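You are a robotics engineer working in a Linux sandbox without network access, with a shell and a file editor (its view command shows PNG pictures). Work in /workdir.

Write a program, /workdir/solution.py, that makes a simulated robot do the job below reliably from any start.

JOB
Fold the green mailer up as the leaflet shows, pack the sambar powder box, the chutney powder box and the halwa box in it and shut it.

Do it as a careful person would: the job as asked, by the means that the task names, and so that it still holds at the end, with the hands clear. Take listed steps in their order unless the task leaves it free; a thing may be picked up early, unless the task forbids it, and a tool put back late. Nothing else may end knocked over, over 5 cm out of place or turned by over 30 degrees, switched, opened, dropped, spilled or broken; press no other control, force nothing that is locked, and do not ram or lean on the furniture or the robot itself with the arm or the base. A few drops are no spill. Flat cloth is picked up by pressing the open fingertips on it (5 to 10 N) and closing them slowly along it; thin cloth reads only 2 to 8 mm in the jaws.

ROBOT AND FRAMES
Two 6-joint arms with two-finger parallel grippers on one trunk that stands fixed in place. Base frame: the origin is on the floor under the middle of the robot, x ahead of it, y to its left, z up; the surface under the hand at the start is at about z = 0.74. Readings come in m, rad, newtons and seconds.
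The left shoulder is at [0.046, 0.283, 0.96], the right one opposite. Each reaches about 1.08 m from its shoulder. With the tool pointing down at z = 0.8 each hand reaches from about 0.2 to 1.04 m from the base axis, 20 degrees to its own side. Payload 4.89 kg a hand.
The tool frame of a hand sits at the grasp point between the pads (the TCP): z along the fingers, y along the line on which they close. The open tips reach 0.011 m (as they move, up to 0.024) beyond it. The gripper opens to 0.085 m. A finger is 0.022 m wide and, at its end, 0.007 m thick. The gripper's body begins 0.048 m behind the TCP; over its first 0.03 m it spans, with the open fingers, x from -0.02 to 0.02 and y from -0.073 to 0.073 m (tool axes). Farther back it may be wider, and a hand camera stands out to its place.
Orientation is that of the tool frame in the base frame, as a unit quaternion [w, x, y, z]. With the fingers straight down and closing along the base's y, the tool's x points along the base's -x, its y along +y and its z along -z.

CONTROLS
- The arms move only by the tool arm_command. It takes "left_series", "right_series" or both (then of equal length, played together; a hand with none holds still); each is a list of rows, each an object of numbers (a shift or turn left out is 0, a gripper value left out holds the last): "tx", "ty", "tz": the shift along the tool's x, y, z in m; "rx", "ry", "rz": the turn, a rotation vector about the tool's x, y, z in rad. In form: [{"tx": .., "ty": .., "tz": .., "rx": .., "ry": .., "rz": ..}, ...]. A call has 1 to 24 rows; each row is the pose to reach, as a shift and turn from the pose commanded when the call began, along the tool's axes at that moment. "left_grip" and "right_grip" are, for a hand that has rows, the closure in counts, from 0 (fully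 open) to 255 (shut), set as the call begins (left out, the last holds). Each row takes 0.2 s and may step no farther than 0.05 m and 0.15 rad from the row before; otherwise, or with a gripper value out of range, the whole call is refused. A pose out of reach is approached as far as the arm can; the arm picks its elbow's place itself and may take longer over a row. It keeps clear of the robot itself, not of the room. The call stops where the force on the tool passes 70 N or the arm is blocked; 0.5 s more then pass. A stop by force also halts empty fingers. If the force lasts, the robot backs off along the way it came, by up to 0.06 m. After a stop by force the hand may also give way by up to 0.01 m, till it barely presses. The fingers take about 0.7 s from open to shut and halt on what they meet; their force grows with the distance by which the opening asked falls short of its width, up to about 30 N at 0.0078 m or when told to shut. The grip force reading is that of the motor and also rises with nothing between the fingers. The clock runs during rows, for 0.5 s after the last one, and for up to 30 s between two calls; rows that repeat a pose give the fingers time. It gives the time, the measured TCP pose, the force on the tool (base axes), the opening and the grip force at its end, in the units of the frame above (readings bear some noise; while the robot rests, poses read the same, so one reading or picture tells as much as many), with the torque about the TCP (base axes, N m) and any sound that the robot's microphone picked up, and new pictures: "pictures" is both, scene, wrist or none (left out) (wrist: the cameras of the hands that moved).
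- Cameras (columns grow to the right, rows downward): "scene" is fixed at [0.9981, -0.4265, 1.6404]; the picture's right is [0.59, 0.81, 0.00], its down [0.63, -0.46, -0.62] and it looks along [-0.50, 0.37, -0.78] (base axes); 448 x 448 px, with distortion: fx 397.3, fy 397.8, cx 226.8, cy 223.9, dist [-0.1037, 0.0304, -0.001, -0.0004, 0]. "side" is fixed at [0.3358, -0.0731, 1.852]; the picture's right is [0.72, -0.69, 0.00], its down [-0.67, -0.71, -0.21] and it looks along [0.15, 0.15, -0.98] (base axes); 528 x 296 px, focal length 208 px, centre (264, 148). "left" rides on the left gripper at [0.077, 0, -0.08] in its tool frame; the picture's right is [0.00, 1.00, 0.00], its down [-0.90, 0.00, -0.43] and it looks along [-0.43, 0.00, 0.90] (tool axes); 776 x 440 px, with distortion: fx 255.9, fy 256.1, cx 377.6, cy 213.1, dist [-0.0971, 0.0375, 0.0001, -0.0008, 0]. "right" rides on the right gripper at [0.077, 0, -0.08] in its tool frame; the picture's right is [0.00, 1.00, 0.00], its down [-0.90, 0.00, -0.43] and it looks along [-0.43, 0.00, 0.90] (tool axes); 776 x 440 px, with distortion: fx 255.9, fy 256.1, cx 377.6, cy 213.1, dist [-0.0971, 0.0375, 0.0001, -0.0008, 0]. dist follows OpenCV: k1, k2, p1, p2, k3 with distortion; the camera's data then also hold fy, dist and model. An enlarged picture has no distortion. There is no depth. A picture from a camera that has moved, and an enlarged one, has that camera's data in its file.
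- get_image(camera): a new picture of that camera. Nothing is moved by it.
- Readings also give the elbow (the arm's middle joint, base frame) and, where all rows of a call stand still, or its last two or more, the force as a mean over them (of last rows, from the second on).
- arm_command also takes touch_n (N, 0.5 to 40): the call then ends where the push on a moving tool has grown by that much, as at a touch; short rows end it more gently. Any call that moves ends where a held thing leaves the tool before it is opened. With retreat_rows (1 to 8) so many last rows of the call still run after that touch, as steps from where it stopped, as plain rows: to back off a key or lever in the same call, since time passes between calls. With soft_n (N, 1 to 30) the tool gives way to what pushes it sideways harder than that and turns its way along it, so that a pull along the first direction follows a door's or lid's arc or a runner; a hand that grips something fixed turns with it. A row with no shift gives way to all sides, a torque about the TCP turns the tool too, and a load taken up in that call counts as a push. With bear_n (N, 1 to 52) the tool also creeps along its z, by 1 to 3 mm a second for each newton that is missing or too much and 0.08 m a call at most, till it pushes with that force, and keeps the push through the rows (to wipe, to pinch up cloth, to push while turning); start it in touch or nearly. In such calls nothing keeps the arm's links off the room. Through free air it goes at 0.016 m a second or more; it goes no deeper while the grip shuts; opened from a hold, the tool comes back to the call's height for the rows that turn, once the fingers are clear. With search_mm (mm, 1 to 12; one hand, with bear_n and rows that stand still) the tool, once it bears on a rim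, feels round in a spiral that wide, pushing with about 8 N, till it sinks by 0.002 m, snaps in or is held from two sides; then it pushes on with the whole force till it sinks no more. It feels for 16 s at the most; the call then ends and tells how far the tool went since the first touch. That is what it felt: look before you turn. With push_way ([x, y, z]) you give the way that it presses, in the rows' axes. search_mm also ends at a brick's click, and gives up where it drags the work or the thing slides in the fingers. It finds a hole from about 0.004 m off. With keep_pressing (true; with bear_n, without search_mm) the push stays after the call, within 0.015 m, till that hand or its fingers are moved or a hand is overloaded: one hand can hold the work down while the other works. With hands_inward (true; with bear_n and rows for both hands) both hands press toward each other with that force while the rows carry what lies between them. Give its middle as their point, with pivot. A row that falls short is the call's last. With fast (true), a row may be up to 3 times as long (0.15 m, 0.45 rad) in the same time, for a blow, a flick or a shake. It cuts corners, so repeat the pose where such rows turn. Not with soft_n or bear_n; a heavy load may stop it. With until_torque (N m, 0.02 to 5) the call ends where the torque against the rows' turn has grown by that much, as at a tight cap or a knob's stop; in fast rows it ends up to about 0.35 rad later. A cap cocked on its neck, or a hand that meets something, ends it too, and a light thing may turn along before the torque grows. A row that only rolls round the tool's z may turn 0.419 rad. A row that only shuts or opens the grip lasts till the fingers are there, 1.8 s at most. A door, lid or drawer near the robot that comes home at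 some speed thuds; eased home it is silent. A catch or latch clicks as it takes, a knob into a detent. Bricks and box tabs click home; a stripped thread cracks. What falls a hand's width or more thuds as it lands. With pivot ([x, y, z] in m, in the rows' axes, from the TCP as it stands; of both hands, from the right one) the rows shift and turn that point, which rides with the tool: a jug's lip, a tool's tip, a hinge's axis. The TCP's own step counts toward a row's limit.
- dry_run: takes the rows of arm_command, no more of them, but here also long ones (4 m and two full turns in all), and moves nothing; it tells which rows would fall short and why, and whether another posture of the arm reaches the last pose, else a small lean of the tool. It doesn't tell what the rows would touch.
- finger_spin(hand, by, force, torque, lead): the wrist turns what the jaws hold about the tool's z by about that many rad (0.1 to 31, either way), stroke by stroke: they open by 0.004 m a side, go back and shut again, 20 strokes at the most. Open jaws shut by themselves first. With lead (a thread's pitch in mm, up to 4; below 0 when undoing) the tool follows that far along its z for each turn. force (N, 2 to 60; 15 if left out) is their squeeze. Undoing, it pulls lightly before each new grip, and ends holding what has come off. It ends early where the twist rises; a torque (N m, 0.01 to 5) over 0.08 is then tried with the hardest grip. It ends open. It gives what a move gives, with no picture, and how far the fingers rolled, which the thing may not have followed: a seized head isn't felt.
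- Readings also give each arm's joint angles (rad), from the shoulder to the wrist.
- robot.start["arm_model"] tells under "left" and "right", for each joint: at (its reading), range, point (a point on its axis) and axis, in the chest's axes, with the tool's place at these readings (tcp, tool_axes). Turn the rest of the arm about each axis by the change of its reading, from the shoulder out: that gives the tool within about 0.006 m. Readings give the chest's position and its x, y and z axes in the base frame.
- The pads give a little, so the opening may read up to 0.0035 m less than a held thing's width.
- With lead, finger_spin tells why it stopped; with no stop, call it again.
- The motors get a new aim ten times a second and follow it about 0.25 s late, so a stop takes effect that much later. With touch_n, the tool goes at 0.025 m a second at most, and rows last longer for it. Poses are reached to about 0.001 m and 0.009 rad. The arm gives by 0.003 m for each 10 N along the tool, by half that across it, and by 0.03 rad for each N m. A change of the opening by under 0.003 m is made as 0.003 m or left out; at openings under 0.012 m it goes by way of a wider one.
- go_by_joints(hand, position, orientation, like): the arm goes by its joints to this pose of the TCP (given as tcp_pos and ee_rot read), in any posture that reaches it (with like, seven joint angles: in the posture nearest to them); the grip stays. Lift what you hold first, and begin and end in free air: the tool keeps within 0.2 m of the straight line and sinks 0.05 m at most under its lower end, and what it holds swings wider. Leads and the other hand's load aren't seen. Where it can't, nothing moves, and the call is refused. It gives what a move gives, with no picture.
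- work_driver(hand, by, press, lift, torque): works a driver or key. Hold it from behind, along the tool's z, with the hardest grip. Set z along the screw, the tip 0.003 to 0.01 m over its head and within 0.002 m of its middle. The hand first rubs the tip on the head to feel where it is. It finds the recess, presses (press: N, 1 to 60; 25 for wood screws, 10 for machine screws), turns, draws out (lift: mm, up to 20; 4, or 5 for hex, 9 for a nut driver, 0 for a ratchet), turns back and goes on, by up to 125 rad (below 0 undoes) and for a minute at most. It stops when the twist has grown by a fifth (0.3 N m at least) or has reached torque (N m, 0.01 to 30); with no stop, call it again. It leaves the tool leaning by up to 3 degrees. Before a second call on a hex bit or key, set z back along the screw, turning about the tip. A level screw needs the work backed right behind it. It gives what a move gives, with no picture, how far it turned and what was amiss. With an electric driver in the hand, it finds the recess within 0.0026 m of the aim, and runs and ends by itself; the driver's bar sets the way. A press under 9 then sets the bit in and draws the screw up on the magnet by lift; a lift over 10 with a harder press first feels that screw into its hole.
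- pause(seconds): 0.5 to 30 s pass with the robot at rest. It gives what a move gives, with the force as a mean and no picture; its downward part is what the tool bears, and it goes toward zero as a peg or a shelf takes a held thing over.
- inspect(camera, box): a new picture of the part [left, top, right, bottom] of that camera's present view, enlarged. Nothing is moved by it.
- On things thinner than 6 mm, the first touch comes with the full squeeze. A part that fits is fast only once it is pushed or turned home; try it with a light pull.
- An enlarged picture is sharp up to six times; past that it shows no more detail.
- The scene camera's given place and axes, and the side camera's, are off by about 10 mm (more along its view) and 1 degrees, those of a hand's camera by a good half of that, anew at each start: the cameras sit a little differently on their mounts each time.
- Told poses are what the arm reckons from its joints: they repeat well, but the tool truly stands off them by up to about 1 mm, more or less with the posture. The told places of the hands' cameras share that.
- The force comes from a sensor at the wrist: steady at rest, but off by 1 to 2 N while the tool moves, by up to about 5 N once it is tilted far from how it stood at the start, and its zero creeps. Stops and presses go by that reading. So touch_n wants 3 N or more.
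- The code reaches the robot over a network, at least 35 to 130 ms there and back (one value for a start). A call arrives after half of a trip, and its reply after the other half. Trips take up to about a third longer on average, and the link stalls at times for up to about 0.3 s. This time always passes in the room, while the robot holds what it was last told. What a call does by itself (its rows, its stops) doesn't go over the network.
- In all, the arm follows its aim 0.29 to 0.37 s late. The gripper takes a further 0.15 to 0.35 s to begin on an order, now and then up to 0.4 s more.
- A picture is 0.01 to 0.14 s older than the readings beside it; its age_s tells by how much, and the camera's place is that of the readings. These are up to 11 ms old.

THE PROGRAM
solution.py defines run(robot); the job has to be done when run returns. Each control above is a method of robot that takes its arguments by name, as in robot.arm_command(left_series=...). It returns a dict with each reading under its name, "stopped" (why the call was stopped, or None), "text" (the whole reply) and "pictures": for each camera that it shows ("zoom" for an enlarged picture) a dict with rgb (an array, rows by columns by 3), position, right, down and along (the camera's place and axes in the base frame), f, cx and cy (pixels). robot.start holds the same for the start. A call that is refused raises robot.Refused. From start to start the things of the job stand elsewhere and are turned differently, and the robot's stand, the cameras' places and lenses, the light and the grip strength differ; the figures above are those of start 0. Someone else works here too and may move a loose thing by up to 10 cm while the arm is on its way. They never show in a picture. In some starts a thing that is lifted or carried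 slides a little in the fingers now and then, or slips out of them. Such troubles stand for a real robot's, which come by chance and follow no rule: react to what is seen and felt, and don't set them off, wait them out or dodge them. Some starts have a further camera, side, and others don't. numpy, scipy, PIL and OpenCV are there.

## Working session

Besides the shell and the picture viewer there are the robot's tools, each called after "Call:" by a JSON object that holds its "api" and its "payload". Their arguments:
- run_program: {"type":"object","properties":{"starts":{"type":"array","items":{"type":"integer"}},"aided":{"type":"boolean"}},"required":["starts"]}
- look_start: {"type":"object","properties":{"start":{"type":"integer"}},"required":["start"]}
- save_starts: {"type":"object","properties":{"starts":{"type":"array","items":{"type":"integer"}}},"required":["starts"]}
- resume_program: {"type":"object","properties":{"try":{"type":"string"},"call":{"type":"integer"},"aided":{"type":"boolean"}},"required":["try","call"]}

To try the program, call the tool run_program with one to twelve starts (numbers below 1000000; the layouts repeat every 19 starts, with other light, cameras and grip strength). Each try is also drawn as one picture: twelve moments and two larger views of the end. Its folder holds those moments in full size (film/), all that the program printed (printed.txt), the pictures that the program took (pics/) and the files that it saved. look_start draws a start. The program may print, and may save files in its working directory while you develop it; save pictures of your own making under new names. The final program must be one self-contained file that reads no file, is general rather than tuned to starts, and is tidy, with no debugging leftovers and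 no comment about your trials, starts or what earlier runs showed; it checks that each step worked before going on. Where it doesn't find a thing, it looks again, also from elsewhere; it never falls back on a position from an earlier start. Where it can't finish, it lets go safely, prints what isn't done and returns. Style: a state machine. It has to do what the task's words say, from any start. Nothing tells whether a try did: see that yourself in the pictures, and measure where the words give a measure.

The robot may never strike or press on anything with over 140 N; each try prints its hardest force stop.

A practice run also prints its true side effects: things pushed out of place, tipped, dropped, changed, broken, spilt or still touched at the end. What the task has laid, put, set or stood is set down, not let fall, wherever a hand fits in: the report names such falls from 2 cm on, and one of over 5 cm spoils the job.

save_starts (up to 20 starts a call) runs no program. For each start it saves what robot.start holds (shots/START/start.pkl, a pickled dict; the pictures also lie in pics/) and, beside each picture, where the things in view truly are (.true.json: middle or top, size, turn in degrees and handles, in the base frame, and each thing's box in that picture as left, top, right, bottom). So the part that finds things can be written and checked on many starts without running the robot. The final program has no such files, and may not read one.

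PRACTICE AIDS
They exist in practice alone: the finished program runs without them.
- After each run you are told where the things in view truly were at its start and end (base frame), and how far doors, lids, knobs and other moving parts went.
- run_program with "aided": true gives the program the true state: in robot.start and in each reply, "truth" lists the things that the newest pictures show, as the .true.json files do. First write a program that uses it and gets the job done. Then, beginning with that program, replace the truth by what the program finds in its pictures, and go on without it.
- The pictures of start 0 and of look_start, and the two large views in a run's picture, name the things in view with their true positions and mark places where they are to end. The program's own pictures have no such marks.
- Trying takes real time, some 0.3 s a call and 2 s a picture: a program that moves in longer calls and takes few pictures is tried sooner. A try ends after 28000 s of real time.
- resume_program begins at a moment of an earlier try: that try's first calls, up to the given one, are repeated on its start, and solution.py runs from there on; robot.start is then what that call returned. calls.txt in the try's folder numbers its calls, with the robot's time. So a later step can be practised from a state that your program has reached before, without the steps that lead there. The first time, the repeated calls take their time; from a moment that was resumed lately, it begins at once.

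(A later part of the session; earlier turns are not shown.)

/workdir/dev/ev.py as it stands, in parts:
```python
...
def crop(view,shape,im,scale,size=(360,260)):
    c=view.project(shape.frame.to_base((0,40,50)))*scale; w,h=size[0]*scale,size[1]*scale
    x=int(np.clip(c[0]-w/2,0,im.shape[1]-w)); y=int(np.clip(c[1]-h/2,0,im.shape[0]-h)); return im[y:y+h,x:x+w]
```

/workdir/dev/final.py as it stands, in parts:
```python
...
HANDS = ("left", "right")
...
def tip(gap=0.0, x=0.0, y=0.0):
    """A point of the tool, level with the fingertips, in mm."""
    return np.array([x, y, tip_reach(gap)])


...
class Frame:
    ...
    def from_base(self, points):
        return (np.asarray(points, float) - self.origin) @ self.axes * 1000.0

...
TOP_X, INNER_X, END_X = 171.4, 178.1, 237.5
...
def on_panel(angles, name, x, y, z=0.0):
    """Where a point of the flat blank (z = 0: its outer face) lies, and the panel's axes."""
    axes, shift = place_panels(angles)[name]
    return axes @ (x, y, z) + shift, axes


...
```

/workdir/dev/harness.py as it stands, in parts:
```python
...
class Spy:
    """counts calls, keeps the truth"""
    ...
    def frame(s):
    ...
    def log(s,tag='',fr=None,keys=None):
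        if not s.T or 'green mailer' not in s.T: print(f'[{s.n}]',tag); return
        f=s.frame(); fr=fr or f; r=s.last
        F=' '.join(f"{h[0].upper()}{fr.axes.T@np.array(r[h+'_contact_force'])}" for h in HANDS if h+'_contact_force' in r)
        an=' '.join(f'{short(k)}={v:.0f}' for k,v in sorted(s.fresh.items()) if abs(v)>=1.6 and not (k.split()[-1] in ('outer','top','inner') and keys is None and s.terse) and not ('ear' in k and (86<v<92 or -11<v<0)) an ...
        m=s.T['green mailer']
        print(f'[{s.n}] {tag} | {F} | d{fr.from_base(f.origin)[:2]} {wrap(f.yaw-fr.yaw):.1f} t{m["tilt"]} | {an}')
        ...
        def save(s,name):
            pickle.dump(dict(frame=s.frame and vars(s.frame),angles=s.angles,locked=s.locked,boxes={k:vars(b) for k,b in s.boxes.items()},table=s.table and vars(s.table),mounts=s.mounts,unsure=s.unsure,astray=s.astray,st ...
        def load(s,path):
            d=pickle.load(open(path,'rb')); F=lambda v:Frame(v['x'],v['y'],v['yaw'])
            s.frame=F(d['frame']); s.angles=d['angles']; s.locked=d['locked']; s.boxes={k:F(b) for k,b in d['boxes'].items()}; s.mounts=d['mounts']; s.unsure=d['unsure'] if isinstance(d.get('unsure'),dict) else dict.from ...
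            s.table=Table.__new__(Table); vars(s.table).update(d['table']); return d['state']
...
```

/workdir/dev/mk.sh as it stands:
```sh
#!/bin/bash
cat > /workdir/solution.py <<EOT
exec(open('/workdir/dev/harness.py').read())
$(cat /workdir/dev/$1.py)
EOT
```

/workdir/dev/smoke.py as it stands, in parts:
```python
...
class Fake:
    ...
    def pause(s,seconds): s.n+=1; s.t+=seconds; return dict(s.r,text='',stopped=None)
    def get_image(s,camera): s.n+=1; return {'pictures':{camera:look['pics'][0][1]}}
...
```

```bash
cd /workdir && sed -n '100,120p;285,312p' runs/072_start306/calls.txt | cut -c1-260; cat runs/072_start306/printed.txt | cut -c1-300; ls runs/072_start306/pics | sed -n '1,200p' | tr '\n' ' '
```

```text
100 162.3 s arm_command
101 163.4 s arm_command
102 164.6 s arm_command
103 165.5 s arm_command
104 166.4 s arm_command
105 167.3 s arm_command
106 168.3 s pause
107 168.4 s get_image
108 172.9 s arm_command
109 174.8 s arm_command
110 176.3 s arm_command
111 177.8 s arm_command
112 178.7 s arm_command
113 180.2 s arm_command
114 185.5 s arm_command
115 186.5 s pause
116 186.6 s get_image
117 186.7 s get_image
118 192.4 s arm_command
119 193.5 s arm_command
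120 194.7 s arm_command
285 517.0 s pause
286 517.1 s get_image
287 517.1 s get_image
288 520.0 s arm_command
289 521.5 s arm_command
290 522.6 s pause
291 523.5 s arm_command
292 524.5 s pause
293 524.6 s get_image
294 527.4 s arm_command
295 528.7 s arm_command
296 529.8 s arm_command
297 531.5 s arm_command
298 533.2 s arm_command
299 534.9 s arm_command
300 535.9 s pause
301 536.0 s get_image
302 538.7 s arm_command
303 540.4 s arm_command
304 541.7 s arm_command
305 544.2 s arm_command
306 546.5 s arm_command
307 548.4 s arm_command
308 549.5 s arm_command
309 550.3 s arm_command
310 552.2 s arm_command
311 554.7 s arm_command
312 557.7 s arm_command
While folding the front wall: a move was stopped (stopped in row 5 (right hand): the force on the tool passed its limit at 70 N (the readings are from after the stop); the commanded pose is now the measured one)
While rolling the side walls: the left wall's tabs did not click home
While rolling the side walls: the left wall's tabs did not click home
While rolling the side walls: the left wall's tabs did not click home
While rolling the side walls: the left wall's tabs did not click home
While rolling the side walls: the left wall's tabs did not click home
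While rolling the side walls: the left wall's tabs did not click home
While rolling the side walls: the left wall's tabs did not click home
Not done: rolling the side walls, packing the boxes, folding the lid's wings, shutting the lid
000_left.json 000_left.png 000_right.json 000_right.png 000_scene.json 000_scene.png 000_side.json 000_side.png 003_left.json 003_left.png 004_right.json 004_right.png 008_left.json 008_left.png 009_right.json 009_right.png 013_left.json 013_left.png 014_right.json 014_right.png 018_right.json 018_right.png 022_right.json 022_right.png 034_left.json 034_left.png 035_right.json 035_right.png 038_right.json 038_right.png 043_left.json 043_left.png 048_left.json 048_left.png 059_left.json 059_left.png 060_right.json 060_right.png 063_left.json 063_left.png 068_left.json 068_left.png 073_left.json 073_left.png 084_left.json 084_left.png 085_right.json 085_right.png 088_left.json 088_left.png 099_left.json 099_left.png 100_right.json 100_right.png 109_left.json 109_left.png 110_right.json 110_right.png 118_left.json 118_left.png 119_right.json 119_right.png 128_left.json 128_left.png 139_left.json 139_left.png 140_right.json 140_right.png 149_left.json 149_left.png 157_left.json 157_left.png 168_left.json 168_left.png 169_right.json 169_right.png 179_left.json 179_left.png 180_right.json 180_right.png 188_right.json 188_right.png 198_left.json 198_left.png 199_right.json 199_right.png 207_right.json 207_right.png 221_left.json 221_left.png 222_right.json 222_right.png 229_right.json 229_right.png 244_left.json 244_left.png 245_right.json 245_right.png 251_left.json 251_left.png 266_left.json 266_left.png 267_right.json 267_right.png 273_right.json 273_right.png 285_right.json 285_right.png 327_left.json 327_left.png 328_right.json 328_right.png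 334_left.json 334_left.png 343_left.json 343_left.png 391_left.json 391_left.png 392_right.json 392_right.png 400_left.json 400_left.png 477_left.json 477_left.png 478_right.json 478_right.png 484_left.json 484_left.png 572_left.json 572_left.png 573_right.json 573_right.png 579_left.json 579_left.png 664_left.json 664_left.png 665_right.json 665_right.png 672_left.json 672_left.png 757_left.json 757_left.png 758_right.json 758_right.png 764_left.json 764_left.png 849_left.json 849_left.png 850_right.json 850_right.png 856_left.json 856_left.png 
```

View /workdir/runs/072_start306/pics/343_left.png

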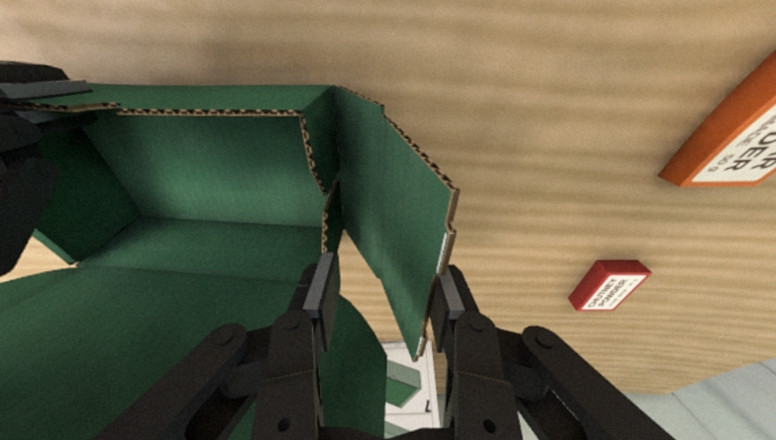

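```bash
cd /workdir && cat > dev/peek2.py <<'EOF'
@guarded
def run(robot):
    R=Spy(robot,0); R.terse=False; r=R.pause(seconds=0.5)
    R.get_image(camera='scene'); R.log('peek'); R.get_image(camera='right'); R.log('peek')
    R.get_image(camera='left'); R.log('peek')
    fr=R.frame(); print(vars(fr))
    for h in HANDS:
        w,x,y,z=r[h+'_ee_rot']; ax=Rotation.from_quat([x,y,z,w]).as_matrix()
        print(h,fr.from_base(r[h+'_tcp_pos']),fr.from_base(np.array(r[h+'_tcp_pos'])+ax@tip(r[h+'_finger_gap']*1000)/1000),r[h+'_contact_force'],r[h+'_finger_gap'],r[h+'_grip_force'])
    print('flap end',on_panel(R.ang,'left inner',-END_X,0)[0], R.ang)
EOF
bash dev/mk.sh peek2; cat dev/out.sh
```

```text
#!/bin/bash
d=$(ls -d /workdir/runs/${3:-}* | tail -1); echo $d; cut -c1-${2:-200} $d/log.txt | head -${1:-120}
```

Call:
{"api": "resume_program", "payload": {"try": "072_start306", "call": 298, "aided": true}}

```text
start 306: the program ran to its end; ended at 534 s after 4 calls; force stops 1, the hardest at 70 N; side effects: parcel front is still touched; parcel left inner is still touched; picture: runs/074_start306/film.png
truly, at the start (base frame, m): green mailer middle [0.497, -0.027, 0.741], turned -2.0 degrees; sambar powder box middle [0.336, 0.333, 0.75], turned -56.0 degrees; green mailer inside top [0.497, -0.023, 0.743], turned -2.0 degrees; chutney powder box middle [0.631, 0.344, 0.75], turned -142.0 degrees; halwa box middle [0.428, -0.35, 0.75], turned 19.0 degrees; green mailer right front ear middle [0.626, -0.122, 0.741], turned to -0.0 degrees (shut 90.0, open 0.0); green mailer tuck flap middle [0.507, 0.243, 0.741], turned to -0.0 degrees (shut 90.0, open 0.0); green mailer lid middle [0.504, 0.156, 0.741], turned to -0.0 degrees (shut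 90.0, open 0.0); green mailer right outer wall middle [0.637, -0.031, 0.741], turned to -0.0 degrees (shut 90.0, open 0.0); green mailer right wall top middle [0.672, -0.033, 0.741], turned to 0.0 degrees (shut 90.0, open 0.0); green mailer front wall middle [0.494, -0.118, 0.741], turned to 0.0 degrees (shut 90.0, open 0.0); green mailer right inner wall middle [0.706, -0.034, 0.741], turned to 0.0 degrees (shut 90.0, open 0.0); green mailer left lid wing middle [0.383, 0.161, 0.741], turned to 0.0 degrees (shut 90.0, open 0.0); green mailer right lid wing middle [0.624, 0.152, 0.741], turned to 0.0 degrees (shut 90.0, open 0.0); green mailer back wall middle [0.5, 0.066, 0.741], turned to -0.0 degrees (shut 90.0, open 0.0); leaflet middle [0.878, 0.008, 0.873], turned -83.0 degrees
truly, at the end (base frame, m): green mailer middle [0.471, -0.007, 0.747], turned -92.0 degrees; sambar powder box middle [0.439, 0.404, 0.75], turned 0.0 degrees; green mailer inside top [0.475, -0.007, 0.748], turned -92.0 degrees; chutney powder box middle [0.629, 0.405, 0.75], turned 180.0 degrees; halwa box middle [0.439, -0.41, 0.75], turned 0.0 degrees; green mailer left inner wall middle [0.475, 0.138, 0.843], turned to 10.8 degrees (shut 90.0, open 0.0); green mailer front wall middle [0.411, -0.005, 0.776], turned to 91.2 degrees (shut 90.0, open 0.0); green mailer right front ear middle [0.434, -0.111, 0.772], turned to 89.5 degrees (shut 90.0, open 0.0); green mailer left wall top middle [0.476, 0.133, 0.809], turned to 10.6 degrees (shut 90.0, open 0.0); green mailer left lid wing middle [0.527, 0.107, 0.874], turned to 0.4 degrees (shut 90.0, open 0.0); green mailer right wall top middle [0.466, -0.114, 0.806], turned to 92.9 degrees (shut 90.0, open 0.0); green mailer right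 inner wall middle [0.467, -0.109, 0.775], turned to 86.4 degrees (shut 90.0, open 0.0); green mailer right outer wall middle [0.467, -0.116, 0.774], turned to 89.6 degrees (shut 90.0, open 0.0); green mailer left outer wall middle [0.476, 0.117, 0.778], turned to 59.0 degrees (shut 90.0, open 0.0); green mailer right back ear middle [0.501, -0.114, 0.775], turned to 89.5 degrees (shut 90.0, open 0.0); green mailer left front ear middle [0.442, 0.099, 0.779], turned to 88.3 degrees (shut 90.0, open 0.0)
truly, parts that move: green mailer right front ear turns from 90 (shut) to 0 (open) degrees: -0 at the start, -23.6 to 153 on the way, 89.5 at the end; green mailer tuck flap turns from 90 (shut) to 0 (open) degrees: -0 at the start, -0 to 53.8 on the way, 22.9 at the end; green mailer lid turns from 90 (shut) to 0 (open) degrees: -0 at the start, -0.1 to 19.8 on the way, 10.1 at the end; green mailer right outer wall turns from 90 (shut) to 0 (open) degrees: -0 at the start, -0 to 90.3 on the way, 89.6 at the end; green mailer right wall top turns from 90 (shut) to 0 (open) degrees: 0 at the start, -0.2 to 94.2 on the way, 92.9 at the end; green mailer front wall turns from 90 (shut) to 0 (open) degrees: 0 at the start, 0 to 145 on the way, 91.2 at the end; green mailer right inner wall turns from 90 (shut) to 0 (open) degrees: 0 at the start, 0 to 111.3 on the way, 86.4 at the end; green mailer left lid wing turns from 90 (shut) to 0 (open) degrees: 0 at the start, 0 to 0.4 on the way, 0.4 at the end
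```

```bash
cd /workdir && cp dev/good_072.py solution.py; bash dev/out.sh 30 400; ls runs/074_start306/pics | tail -8
```

```text
/workdir/runs/074_start306
[2] peek | L[-21.3   3.8   4.5] R[18.  -4.3  5.6] | d[0. 0.] 0.0 t2 | front=91 LI=11 LO=59 LT=10 RI=86 RO=90 RT=93
[3] peek | L[-21.3   3.8   4.5] R[18.  -4.3  5.6] | d[0. 0.] 0.0 t2 | front=91 LI=11 LO=59 LT=10 RI=86 RO=90 RT=93
[4] peek | L[-21.3   3.8   4.5] R[18.  -4.3  5.6] | d[0. 0.] 0.0 t2 | front=91 LI=11 LO=59 LT=11 RI=86 RO=90 RT=93
{'x': 0.47060161238257464, 'y': -0.007996630125173746, 'yaw': -92.1644012875776, 'origin': array([ 0.5, -0. ,  0.7]), 'axes': array([[-0.,  1.,  0.],
       [-1., -0.,  0.],
       [ 0.,  0.,  1.]])}
left [-164.5   -4.4  133.5] [-162.6   -0.1  110. ] [4.6, 21.1, 4.5] 0.0 18.0
right [ 53.7 -59.5  57.9] [ 53.9 -59.5  33.8] [-5.0, -17.8, 5.6] 0.0031 18.0
flap end [-154.5    0.   120.2] {'left inner': 10.8, 'front': 91.2, 'right front ear': 89.5, 'left top': 10.6, 'left wing': 0.4, 'right top': 92.9, 'right inner': 86.4, 'right outer': 89.6, 'left outer': 59.0, 'right back ear': 89.5, 'left front ear': 88.3}
343_scene.json
343_scene.png
344_right.json
344_right.png
345_left.json
345_left.png
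```

```bash
cd /workdir && grep -h -E "upright|level again" runs/0[5-7]*/log.txt | cut -c1-200 | head -30; python -c "
from PIL import Image
a=[Image.open(f'runs/074_start306/pics/{n}.png').convert('RGB') for n in ('343_scene','344_right','345_left')]
W=Image.new('RGB',(776+700,880)); W.paste(a[0].crop((100,80,380,430)).resize((700,875),Image.LANCZOS),(776,0)); W.paste(a[1],(0,0)); W.paste(a[2],(0,440)); W.save('/tmp/v.png')"
```

```text
[230] upright | L[-0.7 -0.4  0. ] R[ 1.4 -0.4  0.4] | d[-0.6  0.6] -0.1 t0 | back=84 front=90 RI=6 RO=90 RT=6
[261] upright | L[-1.1 -0.2  1.4] R[ 0.8 -0.6 -0.8] | d[ 0.3 -0.6] 0.1 t0 | front=90 LI=6 LO=90 LT=7 RI=86 RO=90 RT=94
[199] upright | L[-0.5 -0.8 -0.1] R[ 1.3 -0.3  0.4] | d[-0.6 -0.1] 0.3 t0 | back=84 front=90 RI=5 RO=90 RT=6
[230] upright | L[-1.  -0.5  0.8] R[ 0.9 -0.9 -0.3] | d[0.7 1.5] -0.2 t0 | front=90 LI=6 LO=90 LT=6 RI=86 RO=90 RT=93
[178] upright | L[-0.8 -0.  -0.1] R[ 0.8 -0.8 -0.3] | d[1.  0.6] 0.3 t0 | back=83 front=90 RI=6 RO=90 RT=7
[210] upright | L[-1.  -0.3 -0.2] R[ 0.6 -0.9 -0.3] | d[2.3 0.5] -0.3 t0 | front=90 LI=6 LO=89 LT=7 RI=86 RO=90 RT=94
[200] upright | L[-0.7 -0.1 -0.2] R[ 0.9 -0.1 -0.2] | d[-0.3  0.8] 0.2 t0 | back=84 front=90 RFE=92 RI=5 RO=90 RT=6
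[230] upright | L[ 1.   0.5 -0.1] R[ 1.6 -0.4 -0.9] | d[0.5 0.3] -0.3 t0 | front=90 LI=6 LO=90 LT=6 RI=86 RO=90 RT=94
[199] upright | L[-0.6 -0.3  0.3] R[ 1.1 -0.1  0. ] | d[1.3 0.9] 0.3 t0 | back=83 front=90 RI=6 RO=90 RT=7
[229] upright | L[-1.1 -0.3 -0.3] R[0.6 0.4 0.4] | d[ 1.6 -0.2] -0.1 t0 | front=90 LI=6 LO=89 LT=7 RI=86 RO=90 RT=93
[199] upright | L[-0.5  1.1  0.8] R[ 2.  -0.6 -0.3] | d[-0.1  1.2] 0.5 t0 | back=84 front=89 RI=6 RO=90 RT=6
[229] upright | L[-1.5 -0.1 -0.8] R[ 1.2 -0.7  0.7] | d[1.4 0.8] -0.1 t0 | front=90 LI=6 LO=90 LT=6 RI=86 RO=90 RT=94
[213] upright | L[-0.  -0.4  3. ] R[ 1.8  1.5 -0.5] | d[-1.4  0.1] 0.0 t0 | back=83 front=90 RI=6 RO=90 RT=6
[243] upright | L[-1.1  0.3  1.3] R[ 0.7  0.7 -0.6] | d[-0.   0.3] 0.0 t0 | front=90 LI=6 LO=90 LT=6 RI=86 RO=90 RT=93
[240] upright | L[-0.3 -0.5  0.5] R[1.1 1.7 1.8] | d[ 0.3 -0. ] 0.1 t0 | back=84 front=90 RI=6 RO=90 RT=7
[271] upright | L[-0.9  0.4  0.6] R[ 1.4  0.9 -0.5] | d[1. 1.] -0.3 t0 | front=90 LI=6 LO=90 LT=6 RI=86 RO=90 RT=93
[221] upright | L[-0.1 -0.8  0.1] R[ 1.5 -0.9  0.8] | d[-0.8  0.3] 0.1 t0 | back=84 front=90 RI=5 RO=90 RT=6
[251] upright | L[-0.5 -0.4  0.1] R[ 0.9 -0.6 -0.3] | d[0.4 1. ] -0.1 t0 | front=90 LI=6 LO=89 LT=6 RI=86 RO=90 RT=94
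[218] upright | L[-0.8 -0.1 -0.2] R[ 1.1 -0.3  0.9] | d[0.1 0.1] 0.3 t0 | back=83 front=90 RI=6 RO=90 RT=7
[248] upright | L[-0.3 -0.2 -0.7] R[1.  0.5 1.2] | d[0.9 0.4] 0.0 t0 | front=90 LI=6 LO=89 LT=7 RI=86 RO=90 RT=93
[232] upright | L[-1.3  0.4  0.1] R[ 1.9 -0.7  0.9] | d[-0.2 -0.1] 0.2 t0 | back=84 front=90 RI=6 RO=90 RT=6
[268] upright | L[-1.6  0.3  1. ] R[ 1.9 -0.7 -0.3] | d[0.4 0.5] -0.3 t0 | front=90 LI=6 LO=90 LT=6 RI=86 RO=90 RT=94
[191] upright | L[-0.8  0.3  0. ] R[1.3 0.5 0.3] | d[0.5 0.1] -0.1 t0 | back=83 front=90 RI=6 RO=90 RT=7
[223] upright | L[-1.7  0.1  0.1] R[ 0.5 -0.3 -0.1] | d[2.3 1.8] -0.5 t0 | front=90 LI=6 LO=89 LT=6 RI=86 RO=90 RT=93
[199] upright | L[-0.7  0.5 -0.2] R[ 0.   0.6 -0.4] | d[-1.   0.2] -0.1 t0 | back=83 front=90 RI=6 RO=90 RT=7
[229] upright | L[-1.6 -0.6  0. ] R[ 0.7 -0.1 -0.9] | d[-0.5  0.5] -0.2 t0 | front=90 LI=6 LO=90 LT=6 RI=86 RO=90 RT=94
[236] upright | L[-0.5  0.5  0.8] R[ 1.2  0.5 -0.6] | d[0.2 0.4] 0.2 t0 | back=84 front=90 RI=6 RO=90 RT=6
[267] upright | L[-0.6  0.4  0.8] R[ 0.6  0.2 -0.9] | d[0.4 0.8] -0.1 t0 | front=90 LI=6 LO=90 LT=6 RI=86 RO=90 RT=94
[217] upright | L[-0.9  0.1  0. ] R[ 1.   0.1 -0.3] | d[-0.6  0.3] 0.3 t0 | back=83 front=90 RI=6 RO=90 RT=6
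[250] upright | L[-0.7  0.5 -0.1] R[ 0.9  0.2 -0.2] | d[1.2 1.4] -0.3 t0 | front=90 LI=6 LO=90 LT=6 RI=86 RO=90 RT=94
```

View /tmp/v.png

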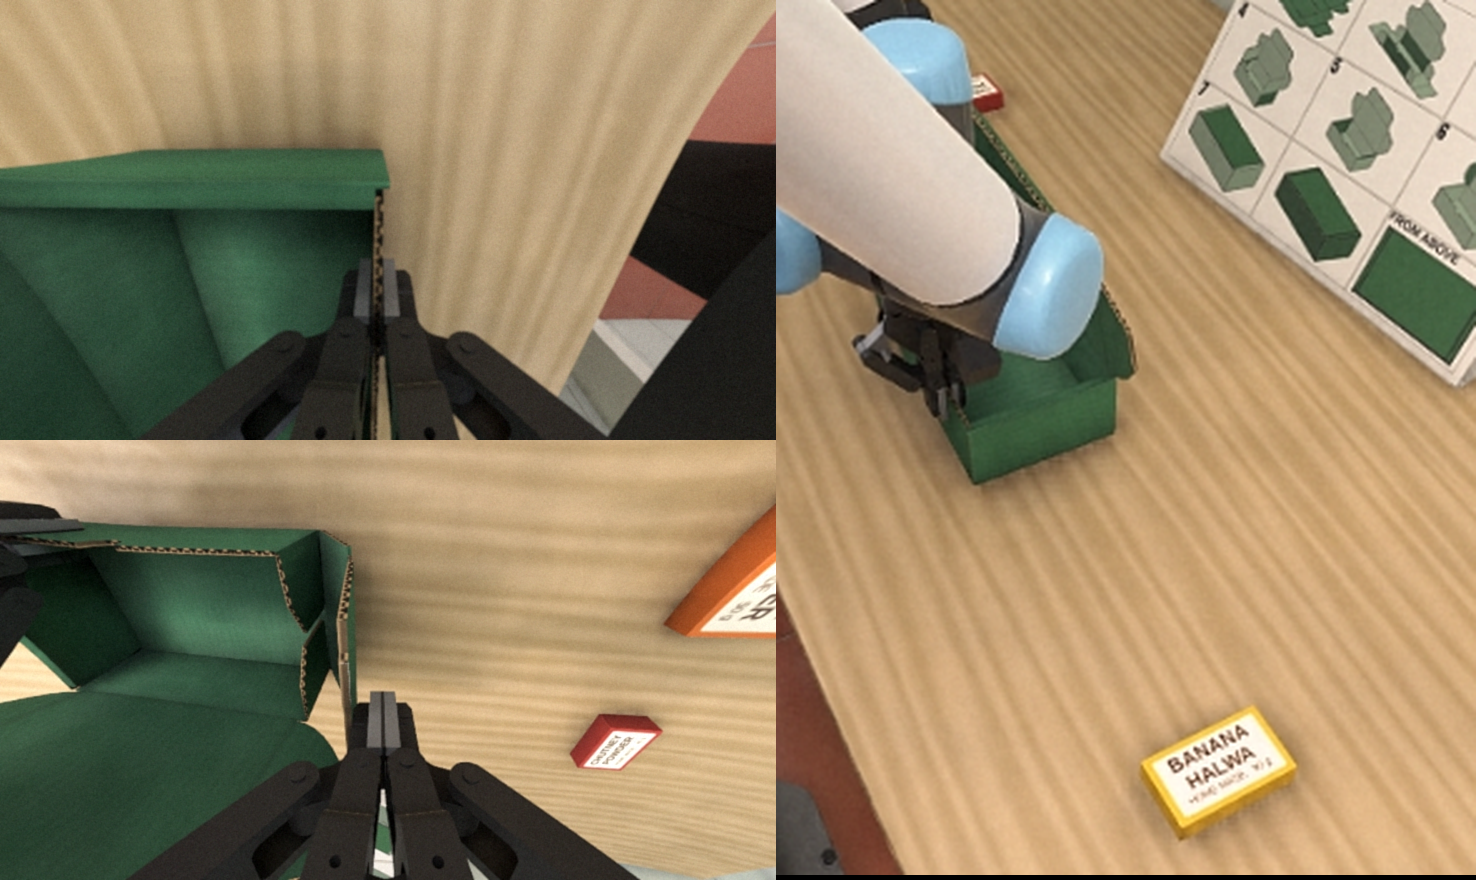

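```bash
cd /workdir && python - <<'EOF'
import glob,pickle,re,os
for d in sorted(glob.glob('runs/0[4-7]*')):
    out=[]
    for f in sorted(glob.glob(d+'/look*.pkl')):
        try: p=pickle.load(open(f,'rb'))
        except Exception as e: continue
        if 'before' not in p: continue
        lk=p['before'][2]; a=p['ang']
        if len(lk)==5 and len(p['pics'])==2 or (len(lk)==0 and a.get('left front ear',0)>70 and len(p['pics'])==2):
            out.append(f"L{len(lk)} back {a.get('back')} lid {a.get('lid')} wing {a.get('left wing')}")
    if out: print(os.path.basename(d),' | '.join(out[-2:]))
EOF
cat src/30_seeing.py | sed -n 1,200p
```

```text
043_start18 L0 back 87.7 lid 5.1 wing 0.4 | L5 back 87.9 lid 4.8 wing 0.3
045_start0 L0 back 76.8 lid 3.1 wing 0.4 | L5 back 87.7 lid 2.8 wing 0.3
046_start1 L0 back 76.6 lid 3.8 wing 0.4 | L5 back 87.7 lid 3.6 wing 0.4
046_start3 L0 back 76.5 lid 2.6 wing 0.4 | L5 back 87.6 lid 2.4 wing 0.4
046_start5 L0 back 75.3 lid 1.5 wing 0.4 | L5 back 87.6 lid 1.1 wing 0.4
046_start6 L0 back 76.5 lid 7.4 wing 0.4 | L5 back 87.7 lid 6.7 wing 0.4
048_start12 L0 back 75.3 lid 1.4 wing 0.4 | L5 back 87.6 lid 1.3 wing 0.4
048_start13 L0 back 76.7 lid 5.1 wing 0.4 | L5 back 87.7 lid 4.8 wing 0.3
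048_start2 L0 back 76.0 lid 2.1 wing 0.4 | L5 back 87.6 lid 2.0 wing 0.4
048_start4 L0 back 76.2 lid 2.5 wing 0.4 | L5 back 87.7 lid 2.2 wing 0.4
048_start7 L0 back 78.0 lid 7.4 wing 0.4 | L5 back 87.8 lid 7.0 wing 0.4
048_start8 L0 back 75.9 lid 4.9 wing 0.4 | L5 back 87.6 lid 4.8 wing 0.4
051_start2 L0 back 78.0 lid 5.6 wing 0.3 | L5 back 88.0 lid 5.4 wing 0.3
052_start28 L0 back 79.0 lid 5.8 wing 0.4 | L5 back 88.0 lid 5.5 wing 0.3
052_start29 L0 back 79.0 lid 3.4 wing 0.4 | L5 back 88.0 lid 3.1 wing 0.4
052_start30 L0 back 78.5 lid 5.7 wing 0.4 | L5 back 88.0 lid 5.4 wing 0.4
052_start33 L0 back 77.9 lid 3.8 wing 0.4 | L5 back 88.0 lid 3.6 wing 0.4
052_start34 L0 back 78.8 lid 6.5 wing 0.4 | L5 back 88.1 lid 6.2 wing 0.3
052_start35 L0 back 78.4 lid 1.6 wing 0.4 | L5 back 88.1 lid 1.3 wing 0.4
052_start36 L0 back 78.0 lid 5.5 wing 0.4 | L5 back 88.0 lid 5.4 wing 0.4
053_start19 L0 back 78.1 lid 0.7 wing 0.4 | L5 back 88.0 lid 0.5 wing 0.4
053_start20 L0 back 79.0 lid 5.0 wing 0.4 | L5 back 88.3 lid 4.6 wing 0.4
053_start22 L0 back 78.3 lid 0.7 wing 0.4 | L5 back 88.0 lid 0.4 wing 0.3
053_start24 L0 back 78.8 lid 2.0 wing 0.4 | L5 back 88.0 lid 1.7 wing 0.4
053_start25 L0 back 77.9 lid 4.0 wing 0.4 | L5 back 88.0 lid 3.7 wing 0.4
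053_start37 L0 back 78.5 lid 0.7 wing 0.4 | L5 back 88.0 lid 0.5 wing 0.4
055_start102 L0 back 78.0 lid 2.6 wing 0.4 | L5 back 88.0 lid 2.4 wing 0.4
059_start100 L0 back 77.4 lid 2.1 wing 0.4 | L5 back 88.0 lid 2.0 wing 0.4
059_start101 L0 back 78.5 lid 8.7 wing 0.4 | L5 back 88.0 lid 8.3 wing 0.3
059_start103 L0 back 78.6 lid 4.1 wing 0.4 | L5 back 88.0 lid 3.8 wing 0.3
059_start107 L0 back 78.2 lid 6.2 wing 0.4 | L5 back 88.0 lid 5.8 wing 0.3
059_start96 L0 back 78.1 lid 5.1 wing 0.4 | L5 back 88.0 lid 4.9 wing 0.4
068_start103 L0 back 83.7 lid 3.8 wing 0.4 | L5 back 88.0 lid 3.8 wing 0.3
069_start103 L0 back 75.7 lid 3.1 wing 0.3 | L0 back 78.1 lid 3.2 wing 0.3
070_start103 L0 back 83.3 lid 3.8 wing 0.4 | L5 back 88.0 lid 3.6 wing 0.3
071_start103 L5 back 88.2 lid 3.7 wing 0.3 | L5 back 88.3 lid 3.4 wing 0.3
# ---------------------------------------------------------------- pictures

GREEN = 0.12                            # least greenness of the mailer's card
MOUNT_SPREAD = np.array([6.0, 6.0, 6.0, 0.7, 0.7, 0.7])     # mm and degrees


def greenness(rgb):
    return (rgb[..., 1] - np.maximum(rgb[..., 0], rgb[..., 2])) / (rgb[..., 1] + 10.0)


def chroma(rgb):
    """(redness, yellowness), which do not change with the brightness."""
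    level = np.log(rgb + 10.0)
    return level[..., :2] - level[..., 1:]


def is_robot(rgb):
    """The colours of the grippers and arms: dark grey or light blue."""
    warmth = chroma(rgb).sum(-1)
    return (greenness(rgb) < GREEN) & ((warmth < -0.25) | (warmth < 0.22) & (rgb.max(-1) < 75))


def grid(*axes):
    return np.stack(np.meshgrid(*axes, indexing="ij"), -1)


class View:
    """A picture and its camera; the mount is the camera's offset from its told place."""

    def __init__(self, picture, mount):
        self.rgb = cv2.GaussianBlur(np.asarray(picture["rgb"], np.float32), (0, 0), 0.6)
        self.place = np.array(picture["position"], float)
        self.axes = np.column_stack([picture["right"], picture["down"], picture["along"]])
        self.focal = np.array([picture["f"], picture.get("fy", picture["f"])])
        self.centre = np.array([picture["cx"], picture["cy"]]) - 0.5
        self.lens = picture.get("dist", np.zeros(5))
        self.mount = mount

    def camera(self):
        return (self.place + self.axes @ self.mount[:3] / 1000.0,
                self.axes @ cv2.Rodrigues(np.radians(self.mount[3:]))[0])

    def project(self, points):
        place, axes = self.camera()
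        seen = (points - place) @ axes
        x, y = np.moveaxis(np.clip(seen[..., :2] / np.maximum(seen[..., 2:], 1e-6), -2.2, 2.2), -1, 0)
        k1, k2, p1, p2, k3 = self.lens
        r2 = np.minimum(x * x + y * y, 4.8)
        gain = 1 + r2 * (k1 + r2 * (k2 + r2 * k3))
        bent = np.stack([x * gain + 2 * p1 * x * y + p2 * (r2 + 2 * x * x),
                         y * gain + 2 * p2 * x * y + p1 * (r2 + 2 * y * y)], -1)
        return bent * self.focal + self.centre

    def sample(self, pixels):
        """The colours at these pixels; black outside the picture."""
        colours = [map_coordinates(self.rgb[..., k], [pixels[..., 1], pixels[..., 0]], order=1) for k in range(3)]
        return np.stack(colours, -1)

    def colours(self, points):
        return self.sample(self.project(points))

    @cached_property
    def rays(self):
        """A coarse bundle of rays, and for each how much it speaks for card."""
        place, axes = self.camera()
        rays = unit(grid(span(-1.7, 1.7, 0.024), span(-0.95, 0.95, 0.024), [1.0]).reshape(-1, 3)) @ axes.T
        rgb = self.colours(place + rays)
        useful = ~is_robot(rgb) & (rays[:, 2] < 0.1)
        return rays[useful], np.where(greenness(rgb[useful]) > GREEN, 1.0, -1.0)


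# ---------------------------------------------------------------- finding the mailer

CHART_SIZE, CHART_ORIGIN = np.array([500, 440]), np.array([250.0, 135.0])


def make_charts():
    """For each panel, a mask of it in the flat blank, at 1 mm a pixel."""
    charts = np.zeros((len(PANELS), *CHART_SIZE[::-1]), np.uint8)
    for chart, (_, _, _, outline) in zip(charts, PANELS.values()):
        cv2.fillPoly(chart, [np.round(outline + CHART_ORIGIN).astype(np.int32)], 1)
    return charts.astype(bool)


def make_rim():
    """Points along the panels' outlines: panel, place, outward direction, and whether it is a cut edge."""
    rim = []
    for index, (name, (_, _, _, outline)) in enumerate(PANELS.items()):
        creases = [(point, axis) for key, (parent, point, axis, _) in PANELS.items() if parent and name in (key, parent)]
        corners = np.array(outline, float)
        sense = np.sign(cv2.contourArea(corners.astype(np.float32), True))
        for start, end in zip(corners, np.roll(corners, -1, 0)):
            count = max(1, round(np.linalg.norm(end - start) / 6.0))
            outward = sense * unit(end - start)[::-1] * (1, -1)
            for share in (np.arange(count) + 0.5) / count:
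                spot = start + (end - start) * share
                cut = all(abs((spot - point) @ np.abs(axis[::-1])) > 0.5 for point, axis in creases)
                rim.append((index, (*spot, CARD / 2), (*outward, 0.0), cut))
    return [np.array(column) for column in zip(*rim)]


CHARTS = make_charts()
RIM_PANEL, RIM_PLACE, RIM_OUTWARD, RIM_CUT = make_rim()


class Shape:
    """The mailer at a place on the table, with given crease angles."""

    def __init__(self, frame, angles):
        self.frame, self.angles = frame, angles
        placed = place_panels(angles).values()
        self.turns = np.array([frame.axes @ axes for axes, _ in placed])
        self.shifts = frame.to_base([shift for _, shift in placed])

    def directions(self, panels, vectors):
        return np.einsum("nij,nj->ni", self.turns[panels], vectors)

    def points(self, panels, spots):
        return self.shifts[panels] + self.directions(panels, spots) / 1000.0

    def first_hit(self, eye, rays):
        """How far (mm) each ray goes till it meets card."""
        nearest = np.full(len(rays), np.inf)
        for chart, axes, shift in zip(CHARTS, self.turns, self.shifts):
            start, way = (eye - shift) @ axes * 1000.0, rays @ axes
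            far = (CARD / 2 - start[2]) / (way[:, 2] + 1e-9)
            spot = np.clip(start[:2] + far[:, None] * way[:, :2] + CHART_ORIGIN + 0.5, 0, CHART_SIZE - 1).astype(int)
            hit = (far > 0) & chart[spot[:, 1], spot[:, 0]]
            nearest[hit] = np.minimum(nearest[hit], far[hit])
        return nearest

    def votes(self, views):
        """By how many the green rays outnumber the others among those that meet this shape."""
        return sum(view.rays[1][np.isfinite(self.first_hit(view.camera()[0], view.rays[0]))].sum() for view in views)

    def edges(self, view, reach):
        """The rim points that a view should show, each with the edge found within reach (pixels) of it."""
        eye = view.camera()[0]
        facing = self.turns[RIM_PANEL, :, 2]
        tilt = np.sum(unit(eye - self.points(RIM_PANEL, RIM_PLACE)) * facing, -1)
        spots = RIM_PLACE + np.sign(tilt)[:, None] * UP * CARD / 2
        points, outward = self.points(RIM_PANEL, spots), self.directions(RIM_PANEL, RIM_OUTWARD)
        rays, far = unit(points - eye), np.linalg.norm(points - eye, axis=-1) * 1000.0
        aside = unit(np.cross(rays, np.cross(outward, facing)))
        aside *= np.sign(np.sum(aside * outward, -1))[:, None]
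        behind = self.first_hit(eye, unit(points + 0.005 * aside - eye))
        brown = RIM_CUT & (np.sum(rays * outward, -1) < -0.45) & (behind > far + 15)
        shown = (np.abs(tilt) > 0.2) & (self.first_hit(eye, rays) > far - 3) & (np.isinf(behind) | brown)
        pixels = view.project(points[shown])
        along = view.project((points + 0.001 * np.cross(outward, facing))[shown]) - pixels
        normals = unit(along[:, ::-1] * (1, -1) + 1e-9)
        normals *= np.sign(np.sum(normals * (view.project((points + 0.001 * aside)[shown]) - pixels), -1))[:, None]
        offsets, found, hidden = find_edges(view, pixels, normals, reach)
        keep = np.flatnonzero(shown)[found]
        targets = (pixels + offsets[:, None] * normals)[found]
        return RIM_PANEL[keep], spots[keep], targets, normals[found], np.count_nonzero(found | ~hidden)


def find_edges(view, pixels, normals, reach):
    """Search along each normal for the place where green ends: offset, found, hidden."""
    steps = np.arange(-reach - 4.0, reach + 11.1, 0.5)
    rgb = view.sample(pixels[:, None] + steps[None, :, None] * normals[:, None])
    green, tone, robot = greenness(rgb), rgb[..., 1] - rgb[..., 0], is_robot(rgb)

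    def moved(values, by):
        return values[..., 8 + by:len(steps) - 22 + by]

    fall = moved(tone, -2) - moved(tone, 2)
    good = ((moved(green, -5) > GREEN) & (moved(green, -5) - moved(green, 3) > 0.1)
            & ~(moved(robot, 5) & moved(robot, 20)) & (fall > 3.0))
    good[:, 1:-1] &= (fall[:, 1:-1] >= fall[:, :-2]) & (fall[:, 1:-1] >= fall[:, 2:])
    good[:, [0, -1]] = False
    best = np.argmax(good * np.sqrt(np.abs(fall)) * np.exp(-(moved(steps, 0) / reach) ** 2), -1).clip(1)
    before, peak, after = (fall[np.arange(len(fall)), best + k] for k in (-1, 0, 1))
    fine = (after - before) / np.maximum(2 * (2 * peak - before - after), 1e-6)
    return steps[8 + best] + 0.5 * fine, good.any(-1), robot.mean(-1) > 0.3


def fit_shape(views, shape, free=(), mounts=()):
    """Lay the shape's edges on those in the pictures; gives the shape and the share of edges that agree.

    The place is fitted, with the crease angles named in free and, in place, the given camera mounts.
    """
    count = 3 + len(free)

    def unpack(state):
        for mount, values in zip(mounts, state[count:].reshape(-1, 6)):
            mount[:] = values
        bent = {name: shape.angles.get(name, 0.0) + by for name, by in zip(free, state[3:count])}
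        return Shape(shape.frame.moved(*state[:3]), {**shape.angles, **bent})

    def misfit(state, matches):
        moved = unpack(state)
        return np.concatenate([np.sum((view.project(moved.points(panels, spots)) - targets) * normals, -1)
                               for view, (panels, spots, targets, normals, _) in zip(views, matches)])

    state = np.r_[np.zeros(count), np.ravel(mounts)]
    spread = np.r_[30.0, 30.0, 15.0, np.full(len(free), 2.0), np.tile(MOUNT_SPREAD, len(mounts))]
    for reach in (14, 10, 6, 4, 3):
        matches = [unpack(state).edges(view, reach) for view in views]
```

```bash
cd /workdir && awk 'NR>=70 && NR<=150 {printf "%s:%s:%s ", $1,$2,substr($4,1,3)}' runs/072_start306/calls.txt; echo; grep -n get_image runs/072_start306/calls.txt | head -32 | awk '{printf "%s ", $1}'; echo; ls runs/072_start306/pics/*.png | sed -n 5,36p | xargs -n1 basename | tr '\n' ' '; ls runs/072_start306
```

```text
70:96.2:get 71:96.3:get 72:98.5:arm 73:99.5:pau 74:99.6:get 75:102.3:arm 76:106.6:arm 77:112.2:arm 78:115.5:arm 79:117.0:arm 80:119.9:arm 81:121.0:pau 82:121.0:get 83:121.1:get 84:125.5:arm 85:131.0:arm 86:133.9:arm 87:135.4:arm 88:138.2:arm 89:139.3:pau 90:139.3:get 91:139.4:get 92:143.8:arm 93:149.3:arm 94:151.2:arm 95:152.7:arm 96:155.6:arm 97:156.6:pau 98:156.7:get 99:156.8:get 100:162.3:arm 101:163.4:arm 102:164.6:arm 103:165.5:arm 104:166.4:arm 105:167.3:arm 106:168.3:pau 107:168.4:get 108:172.9:arm 109:174.8:arm 110:176.3:arm 111:177.8:arm 112:178.7:arm 113:180.2:arm 114:185.5:arm 115:186.5:pau 116:186.6:get 117:186.7:get 118:192.4:arm 119:193.5:arm 120:194.7:arm 121:195.6:arm 122:196.5:arm 123:197.4:arm 124:198.4:pau 125:198.5:get 126:203.0:arm 127:204.7:arm 128:208.0:arm 129:209.1:arm 130:212.2:arm 131:213.2:pau 132:213.3:get 133:219.0:arm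 134:220.7:arm 135:223.0:arm 136:229.6:pau 137:231.6:arm 138:233.2:arm 139:238.6:arm 140:239.6:pau 141:239.7:get 142:239.7:get 143:242.7:arm 144:244.3:arm 145:245.3:pau 146:246.4:arm 147:247.9:arm 148:249.2:arm 149:251.9:arm 150:252.9:pau 
3:3 4:4 7:7 8:8 11:11 12:12 15:15 19:19 28:28 29:29 32:32 36:36 40:40 49:49 50:50 53:53 57:57 61:61 70:70 71:71 74:74 82:82 83:83 90:90 91:91 98:98 99:99 107:107 116:116 117:117 125:125 132:132 
003_left.png 004_right.png 008_left.png 009_right.png 013_left.png 014_right.png 018_right.png 022_right.png 034_left.png 035_right.png 038_right.png 043_left.png 048_left.png 059_left.png 060_right.png 063_left.png 068_left.png 073_left.png 084_left.png 085_right.png 088_left.png 099_left.png 100_right.png 109_left.png 110_right.png 118_left.png 119_right.png 128_left.png 139_left.png 140_right.png 149_left.png 157_left.png calls.txt
film
film.png
pics
printed.txt
solution.py
```

```bash
cd /workdir && cat > dev/peek3.py <<'EOF'
@guarded
def run(robot):
    print(robot.start['text'][:1500]); print(robot.start['stopped'])
    R=Spy(robot,0); R.terse=False; r=R.pause(seconds=0.5)
    R.get_image(camera='scene'); R.log('peek'); R.get_image(camera='right'); R.log('peek')
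    R.get_image(camera='left'); R.log('peek')
    fr=R.frame(); print(vars(fr))
    for h in HANDS:
        w,x,y,z=r[h+'_ee_rot']; ax=Rotation.from_quat([x,y,z,w]).as_matrix()
        print(h,fr.from_base(r[h+'_tcp_pos']),fr.from_base(np.array(r[h+'_tcp_pos'])+ax@tip(r[h+'_finger_gap']*1000)/1000),r[h+'_contact_force'],r[h+'_finger_gap'],r[h+'_grip_force'])
EOF
bash dev/mk.sh peek3
```

```text
(no output)
```

Call:
{"api": "resume_program", "payload": {"try": "072_start306", "call": 109, "aided": true}}

```text
start 306: the program ran to its end; ended at 176 s after 4 calls; force stops 1, the hardest at 70 N; side effects: parcel is still touched; picture: runs/075_start306/film.png
truly, at the start (base frame, m): green mailer middle [0.497, -0.027, 0.741], turned -2.0 degrees; sambar powder box middle [0.336, 0.333, 0.75], turned -56.0 degrees; green mailer inside top [0.497, -0.023, 0.743], turned -2.0 degrees; chutney powder box middle [0.631, 0.344, 0.75], turned -142.0 degrees; halwa box middle [0.428, -0.35, 0.75], turned 19.0 degrees; green mailer right front ear middle [0.626, -0.122, 0.741], turned to -0.0 degrees (shut 90.0, open 0.0); green mailer tuck flap middle [0.507, 0.243, 0.741], turned to -0.0 degrees (shut 90.0, open 0.0); green mailer lid middle [0.504, 0.156, 0.741], turned to -0.0 degrees (shut 90.0, open 0.0); green mailer right outer wall middle [0.637, -0.031, 0.741], turned to -0.0 degrees (shut 90.0, open 0.0); green mailer right wall top middle [0.672, -0.033, 0.741], turned to 0.0 degrees (shut 90.0, open 0.0); green mailer front wall middle [0.494, -0.118, 0.741], turned to 0.0 degrees (shut 90.0, open 0.0); green mailer right inner wall middle [0.706, -0.034, 0.741], turned to 0.0 degrees (shut 90.0, open 0.0); green mailer left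 lid wing middle [0.383, 0.161, 0.741], turned to 0.0 degrees (shut 90.0, open 0.0); green mailer right lid wing middle [0.624, 0.152, 0.741], turned to 0.0 degrees (shut 90.0, open 0.0); green mailer back wall middle [0.5, 0.066, 0.741], turned to -0.0 degrees (shut 90.0, open 0.0); leaflet middle [0.878, 0.008, 0.873], turned -83.0 degrees
truly, at the end (base frame, m): green mailer middle [0.449, -0.003, 0.741], turned -88.0 degrees; sambar powder box middle [0.439, 0.404, 0.75], turned 0.0 degrees; green mailer inside top [0.453, -0.002, 0.743], turned -88.0 degrees; chutney powder box middle [0.629, 0.405, 0.75], turned 180.0 degrees; halwa box middle [0.439, -0.41, 0.75], turned 0.0 degrees; green mailer front wall middle [0.358, -0.006, 0.742], turned to 0.1 degrees (shut 90.0, open 0.0); green mailer back wall middle [0.541, 0.001, 0.742], turned to 0.1 degrees (shut 90.0, open 0.0); green mailer left front ear middle [0.354, 0.126, 0.742], turned to 0.2 degrees (shut 90.0, open 0.0); green mailer right outer wall middle [0.454, -0.142, 0.742], turned to 0.1 degrees (shut 90.0, open 0.0); green mailer right back ear middle [0.545, -0.131, 0.742], turned to 0.1 degrees (shut 90.0, open 0.0); green mailer right front ear middle [0.364, -0.138, 0.742], turned to 0.1 degrees (shut 90.0, open 0.0); green mailer right wall top middle [0.456, -0.177, 0.742], turned to -0.1 degrees (shut 90.0, open 0.0); green mailer left outer wall middle [0.444, 0.137, 0.742], turned to 0.2 degrees (shut 90.0, open 0.0); green mailer lid middle [0.632, 0.004, 0.742], turned to -0.1 degrees (shut 90.0, open 0.0); green mailer left back ear middle [0.535, 0.133, 0.742], turned to 0.1 degrees (shut 90.0, open 0.0); green mailer right inner wall middle [0.457, -0.212, 0.742], turned to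 0.1 degrees (shut 90.0, open 0.0)
truly, parts that move: green mailer right front ear turns from 90 (shut) to 0 (open) degrees: -0 at the start, -0 to 0.1 on the way, 0.1 at the end; green mailer tuck flap turns from 90 (shut) to 0 (open) degrees: -0 at the start, -0 to 0.1 on the way, 0.1 at the end; green mailer lid turns from 90 (shut) to 0 (open) degrees: -0 at the start, -0.1 to -0 on the way, -0.1 at the end; green mailer right outer wall turns from 90 (shut) to 0 (open) degrees: -0 at the start, -0 to 0.1 on the way, 0.1 at the end; green mailer right wall top turns from 90 (shut) to 0 (open) degrees: 0 at the start, -0.2 to 0 on the way, -0.1 at the end; green mailer front wall turns from 90 (shut) to 0 (open) degrees: 0 at the start, 0 to 0.1 on the way, 0.1 at the end; green mailer right inner wall turns from 90 (shut) to 0 (open) degrees: 0 at the start, 0 to 0.2 on the way, 0.1 at the end; green mailer left lid wing turns from 90 (shut) to 0 (open) degrees: 0 at the start, 0 to 0 on the way, 0 at the end
```

```bash
cd /workdir && cp dev/good_072.py solution.py; bash dev/out.sh 40 400; d=$(ls -d runs/* | tail -1); python - <<EOF
from PIL import Image
import glob
f=sorted(glob.glob('$d/pics/*.png'))[-3:]; print(f)
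a=[Image.open(n).convert('RGB') for n in f]
W=Image.new('RGB',(776+700,880)); W.paste(a[0].crop((100,80,380,430)).resize((700,875),Image.LANCZOS),(776,0)); W.paste(a[1],(0,0)); W.paste(a[2],(0,440)); W.save('/tmp/v.png')
EOF
```

```text
/workdir/runs/075_start306
time: 174.8
left_tcp_pos: [0.3132, 0.0174, 0.7632]
left_ee_rot: [-0.004, -0.022, 1.0, 0.001]
left_contact_force: [0.2, 0.0, 0.8]
left_ft_torque: [-0.03, -0.05, -0.01]
left_finger_gap: 0.0
left_grip_force: 16.9
left_joint angles: [0.721, 0.41, 0.0, 2.231, 2.634, 1.566, 0.764]
left_elbow: [0.1829, 0.303, 1.3501]
right_tcp_pos: [0.4673, -0.022, 0.7566]
right_ee_rot: [0.004, 0.983, 0.022, -0.183]
right_contact_force: [-0.6, -1.5, 3.4]
right_ft_torque: [0.09, 0.08, -0.07]
right_finger_gap: 0.0857
right_grip_force: 0.5
right_joint angles: [0.469, 0.649, 0.0, 1.728, 2.04, 1.421, -2.74]
right_elbow: [0.2861, -0.2971, 1.2989]
left joints allow a turn about the tool's z of: [3.665, -2.269]
chest position: [-0.0002, -0.0, 0.96]
chest axes: [[1.0, 0.0, 0.0002], [0.0, 1.0, 0.0], [-0.0002, 0.0, 1.0]]
stops so far: 1, the hardest at 70 N
stopped in row 5 (right hand): the force on the tool passed its limit at 70 N (the readings are from after the stop); the commanded pose is now the measured one
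stopped in row 5 (right hand): the force on the tool passed its limit at 70 N (the readings are from after the stop); the commanded pose is now the measured one
[2] peek | L[-0.2 -0.2  0.1] R[ 1.2 -0.   2.1] | d[0. 0.] 0.0 t0 | 
[3] peek | L[-0.2 -0.2  0.1] R[ 1.2 -0.   2.1] | d[0. 0.] 0.0 t0 | 
[4] peek | L[-0.2 -0.2  0.1] R[ 1.2 -0.   2.1] | d[0. 0.] 0.0 t0 | 
{'x': 0.44937783079284804, 'y': -0.0025791098343159527, 'yaw': -87.86754238630937, 'origin': array([ 0.4, -0. ,  0.7]), 'axes': array([[ 0.,  1.,  0.],
       [-1.,  0.,  0.],
       [ 0.,  0.,  1.]])}
left [ -25.  -135.4   23.2] [ -25.1 -135.6   -0.8] [-0.2, 0.2, 0.1] 0.0 17.0
right [20.  17.2 16.7] [20.  13.3  6.7] [0.0, -1.2, 2.1] 0.0857 0.3
['runs/075_start306/pics/134_scene.png', 'runs/075_start306/pics/135_right.png', 'runs/075_start306/pics/136_left.png']
```

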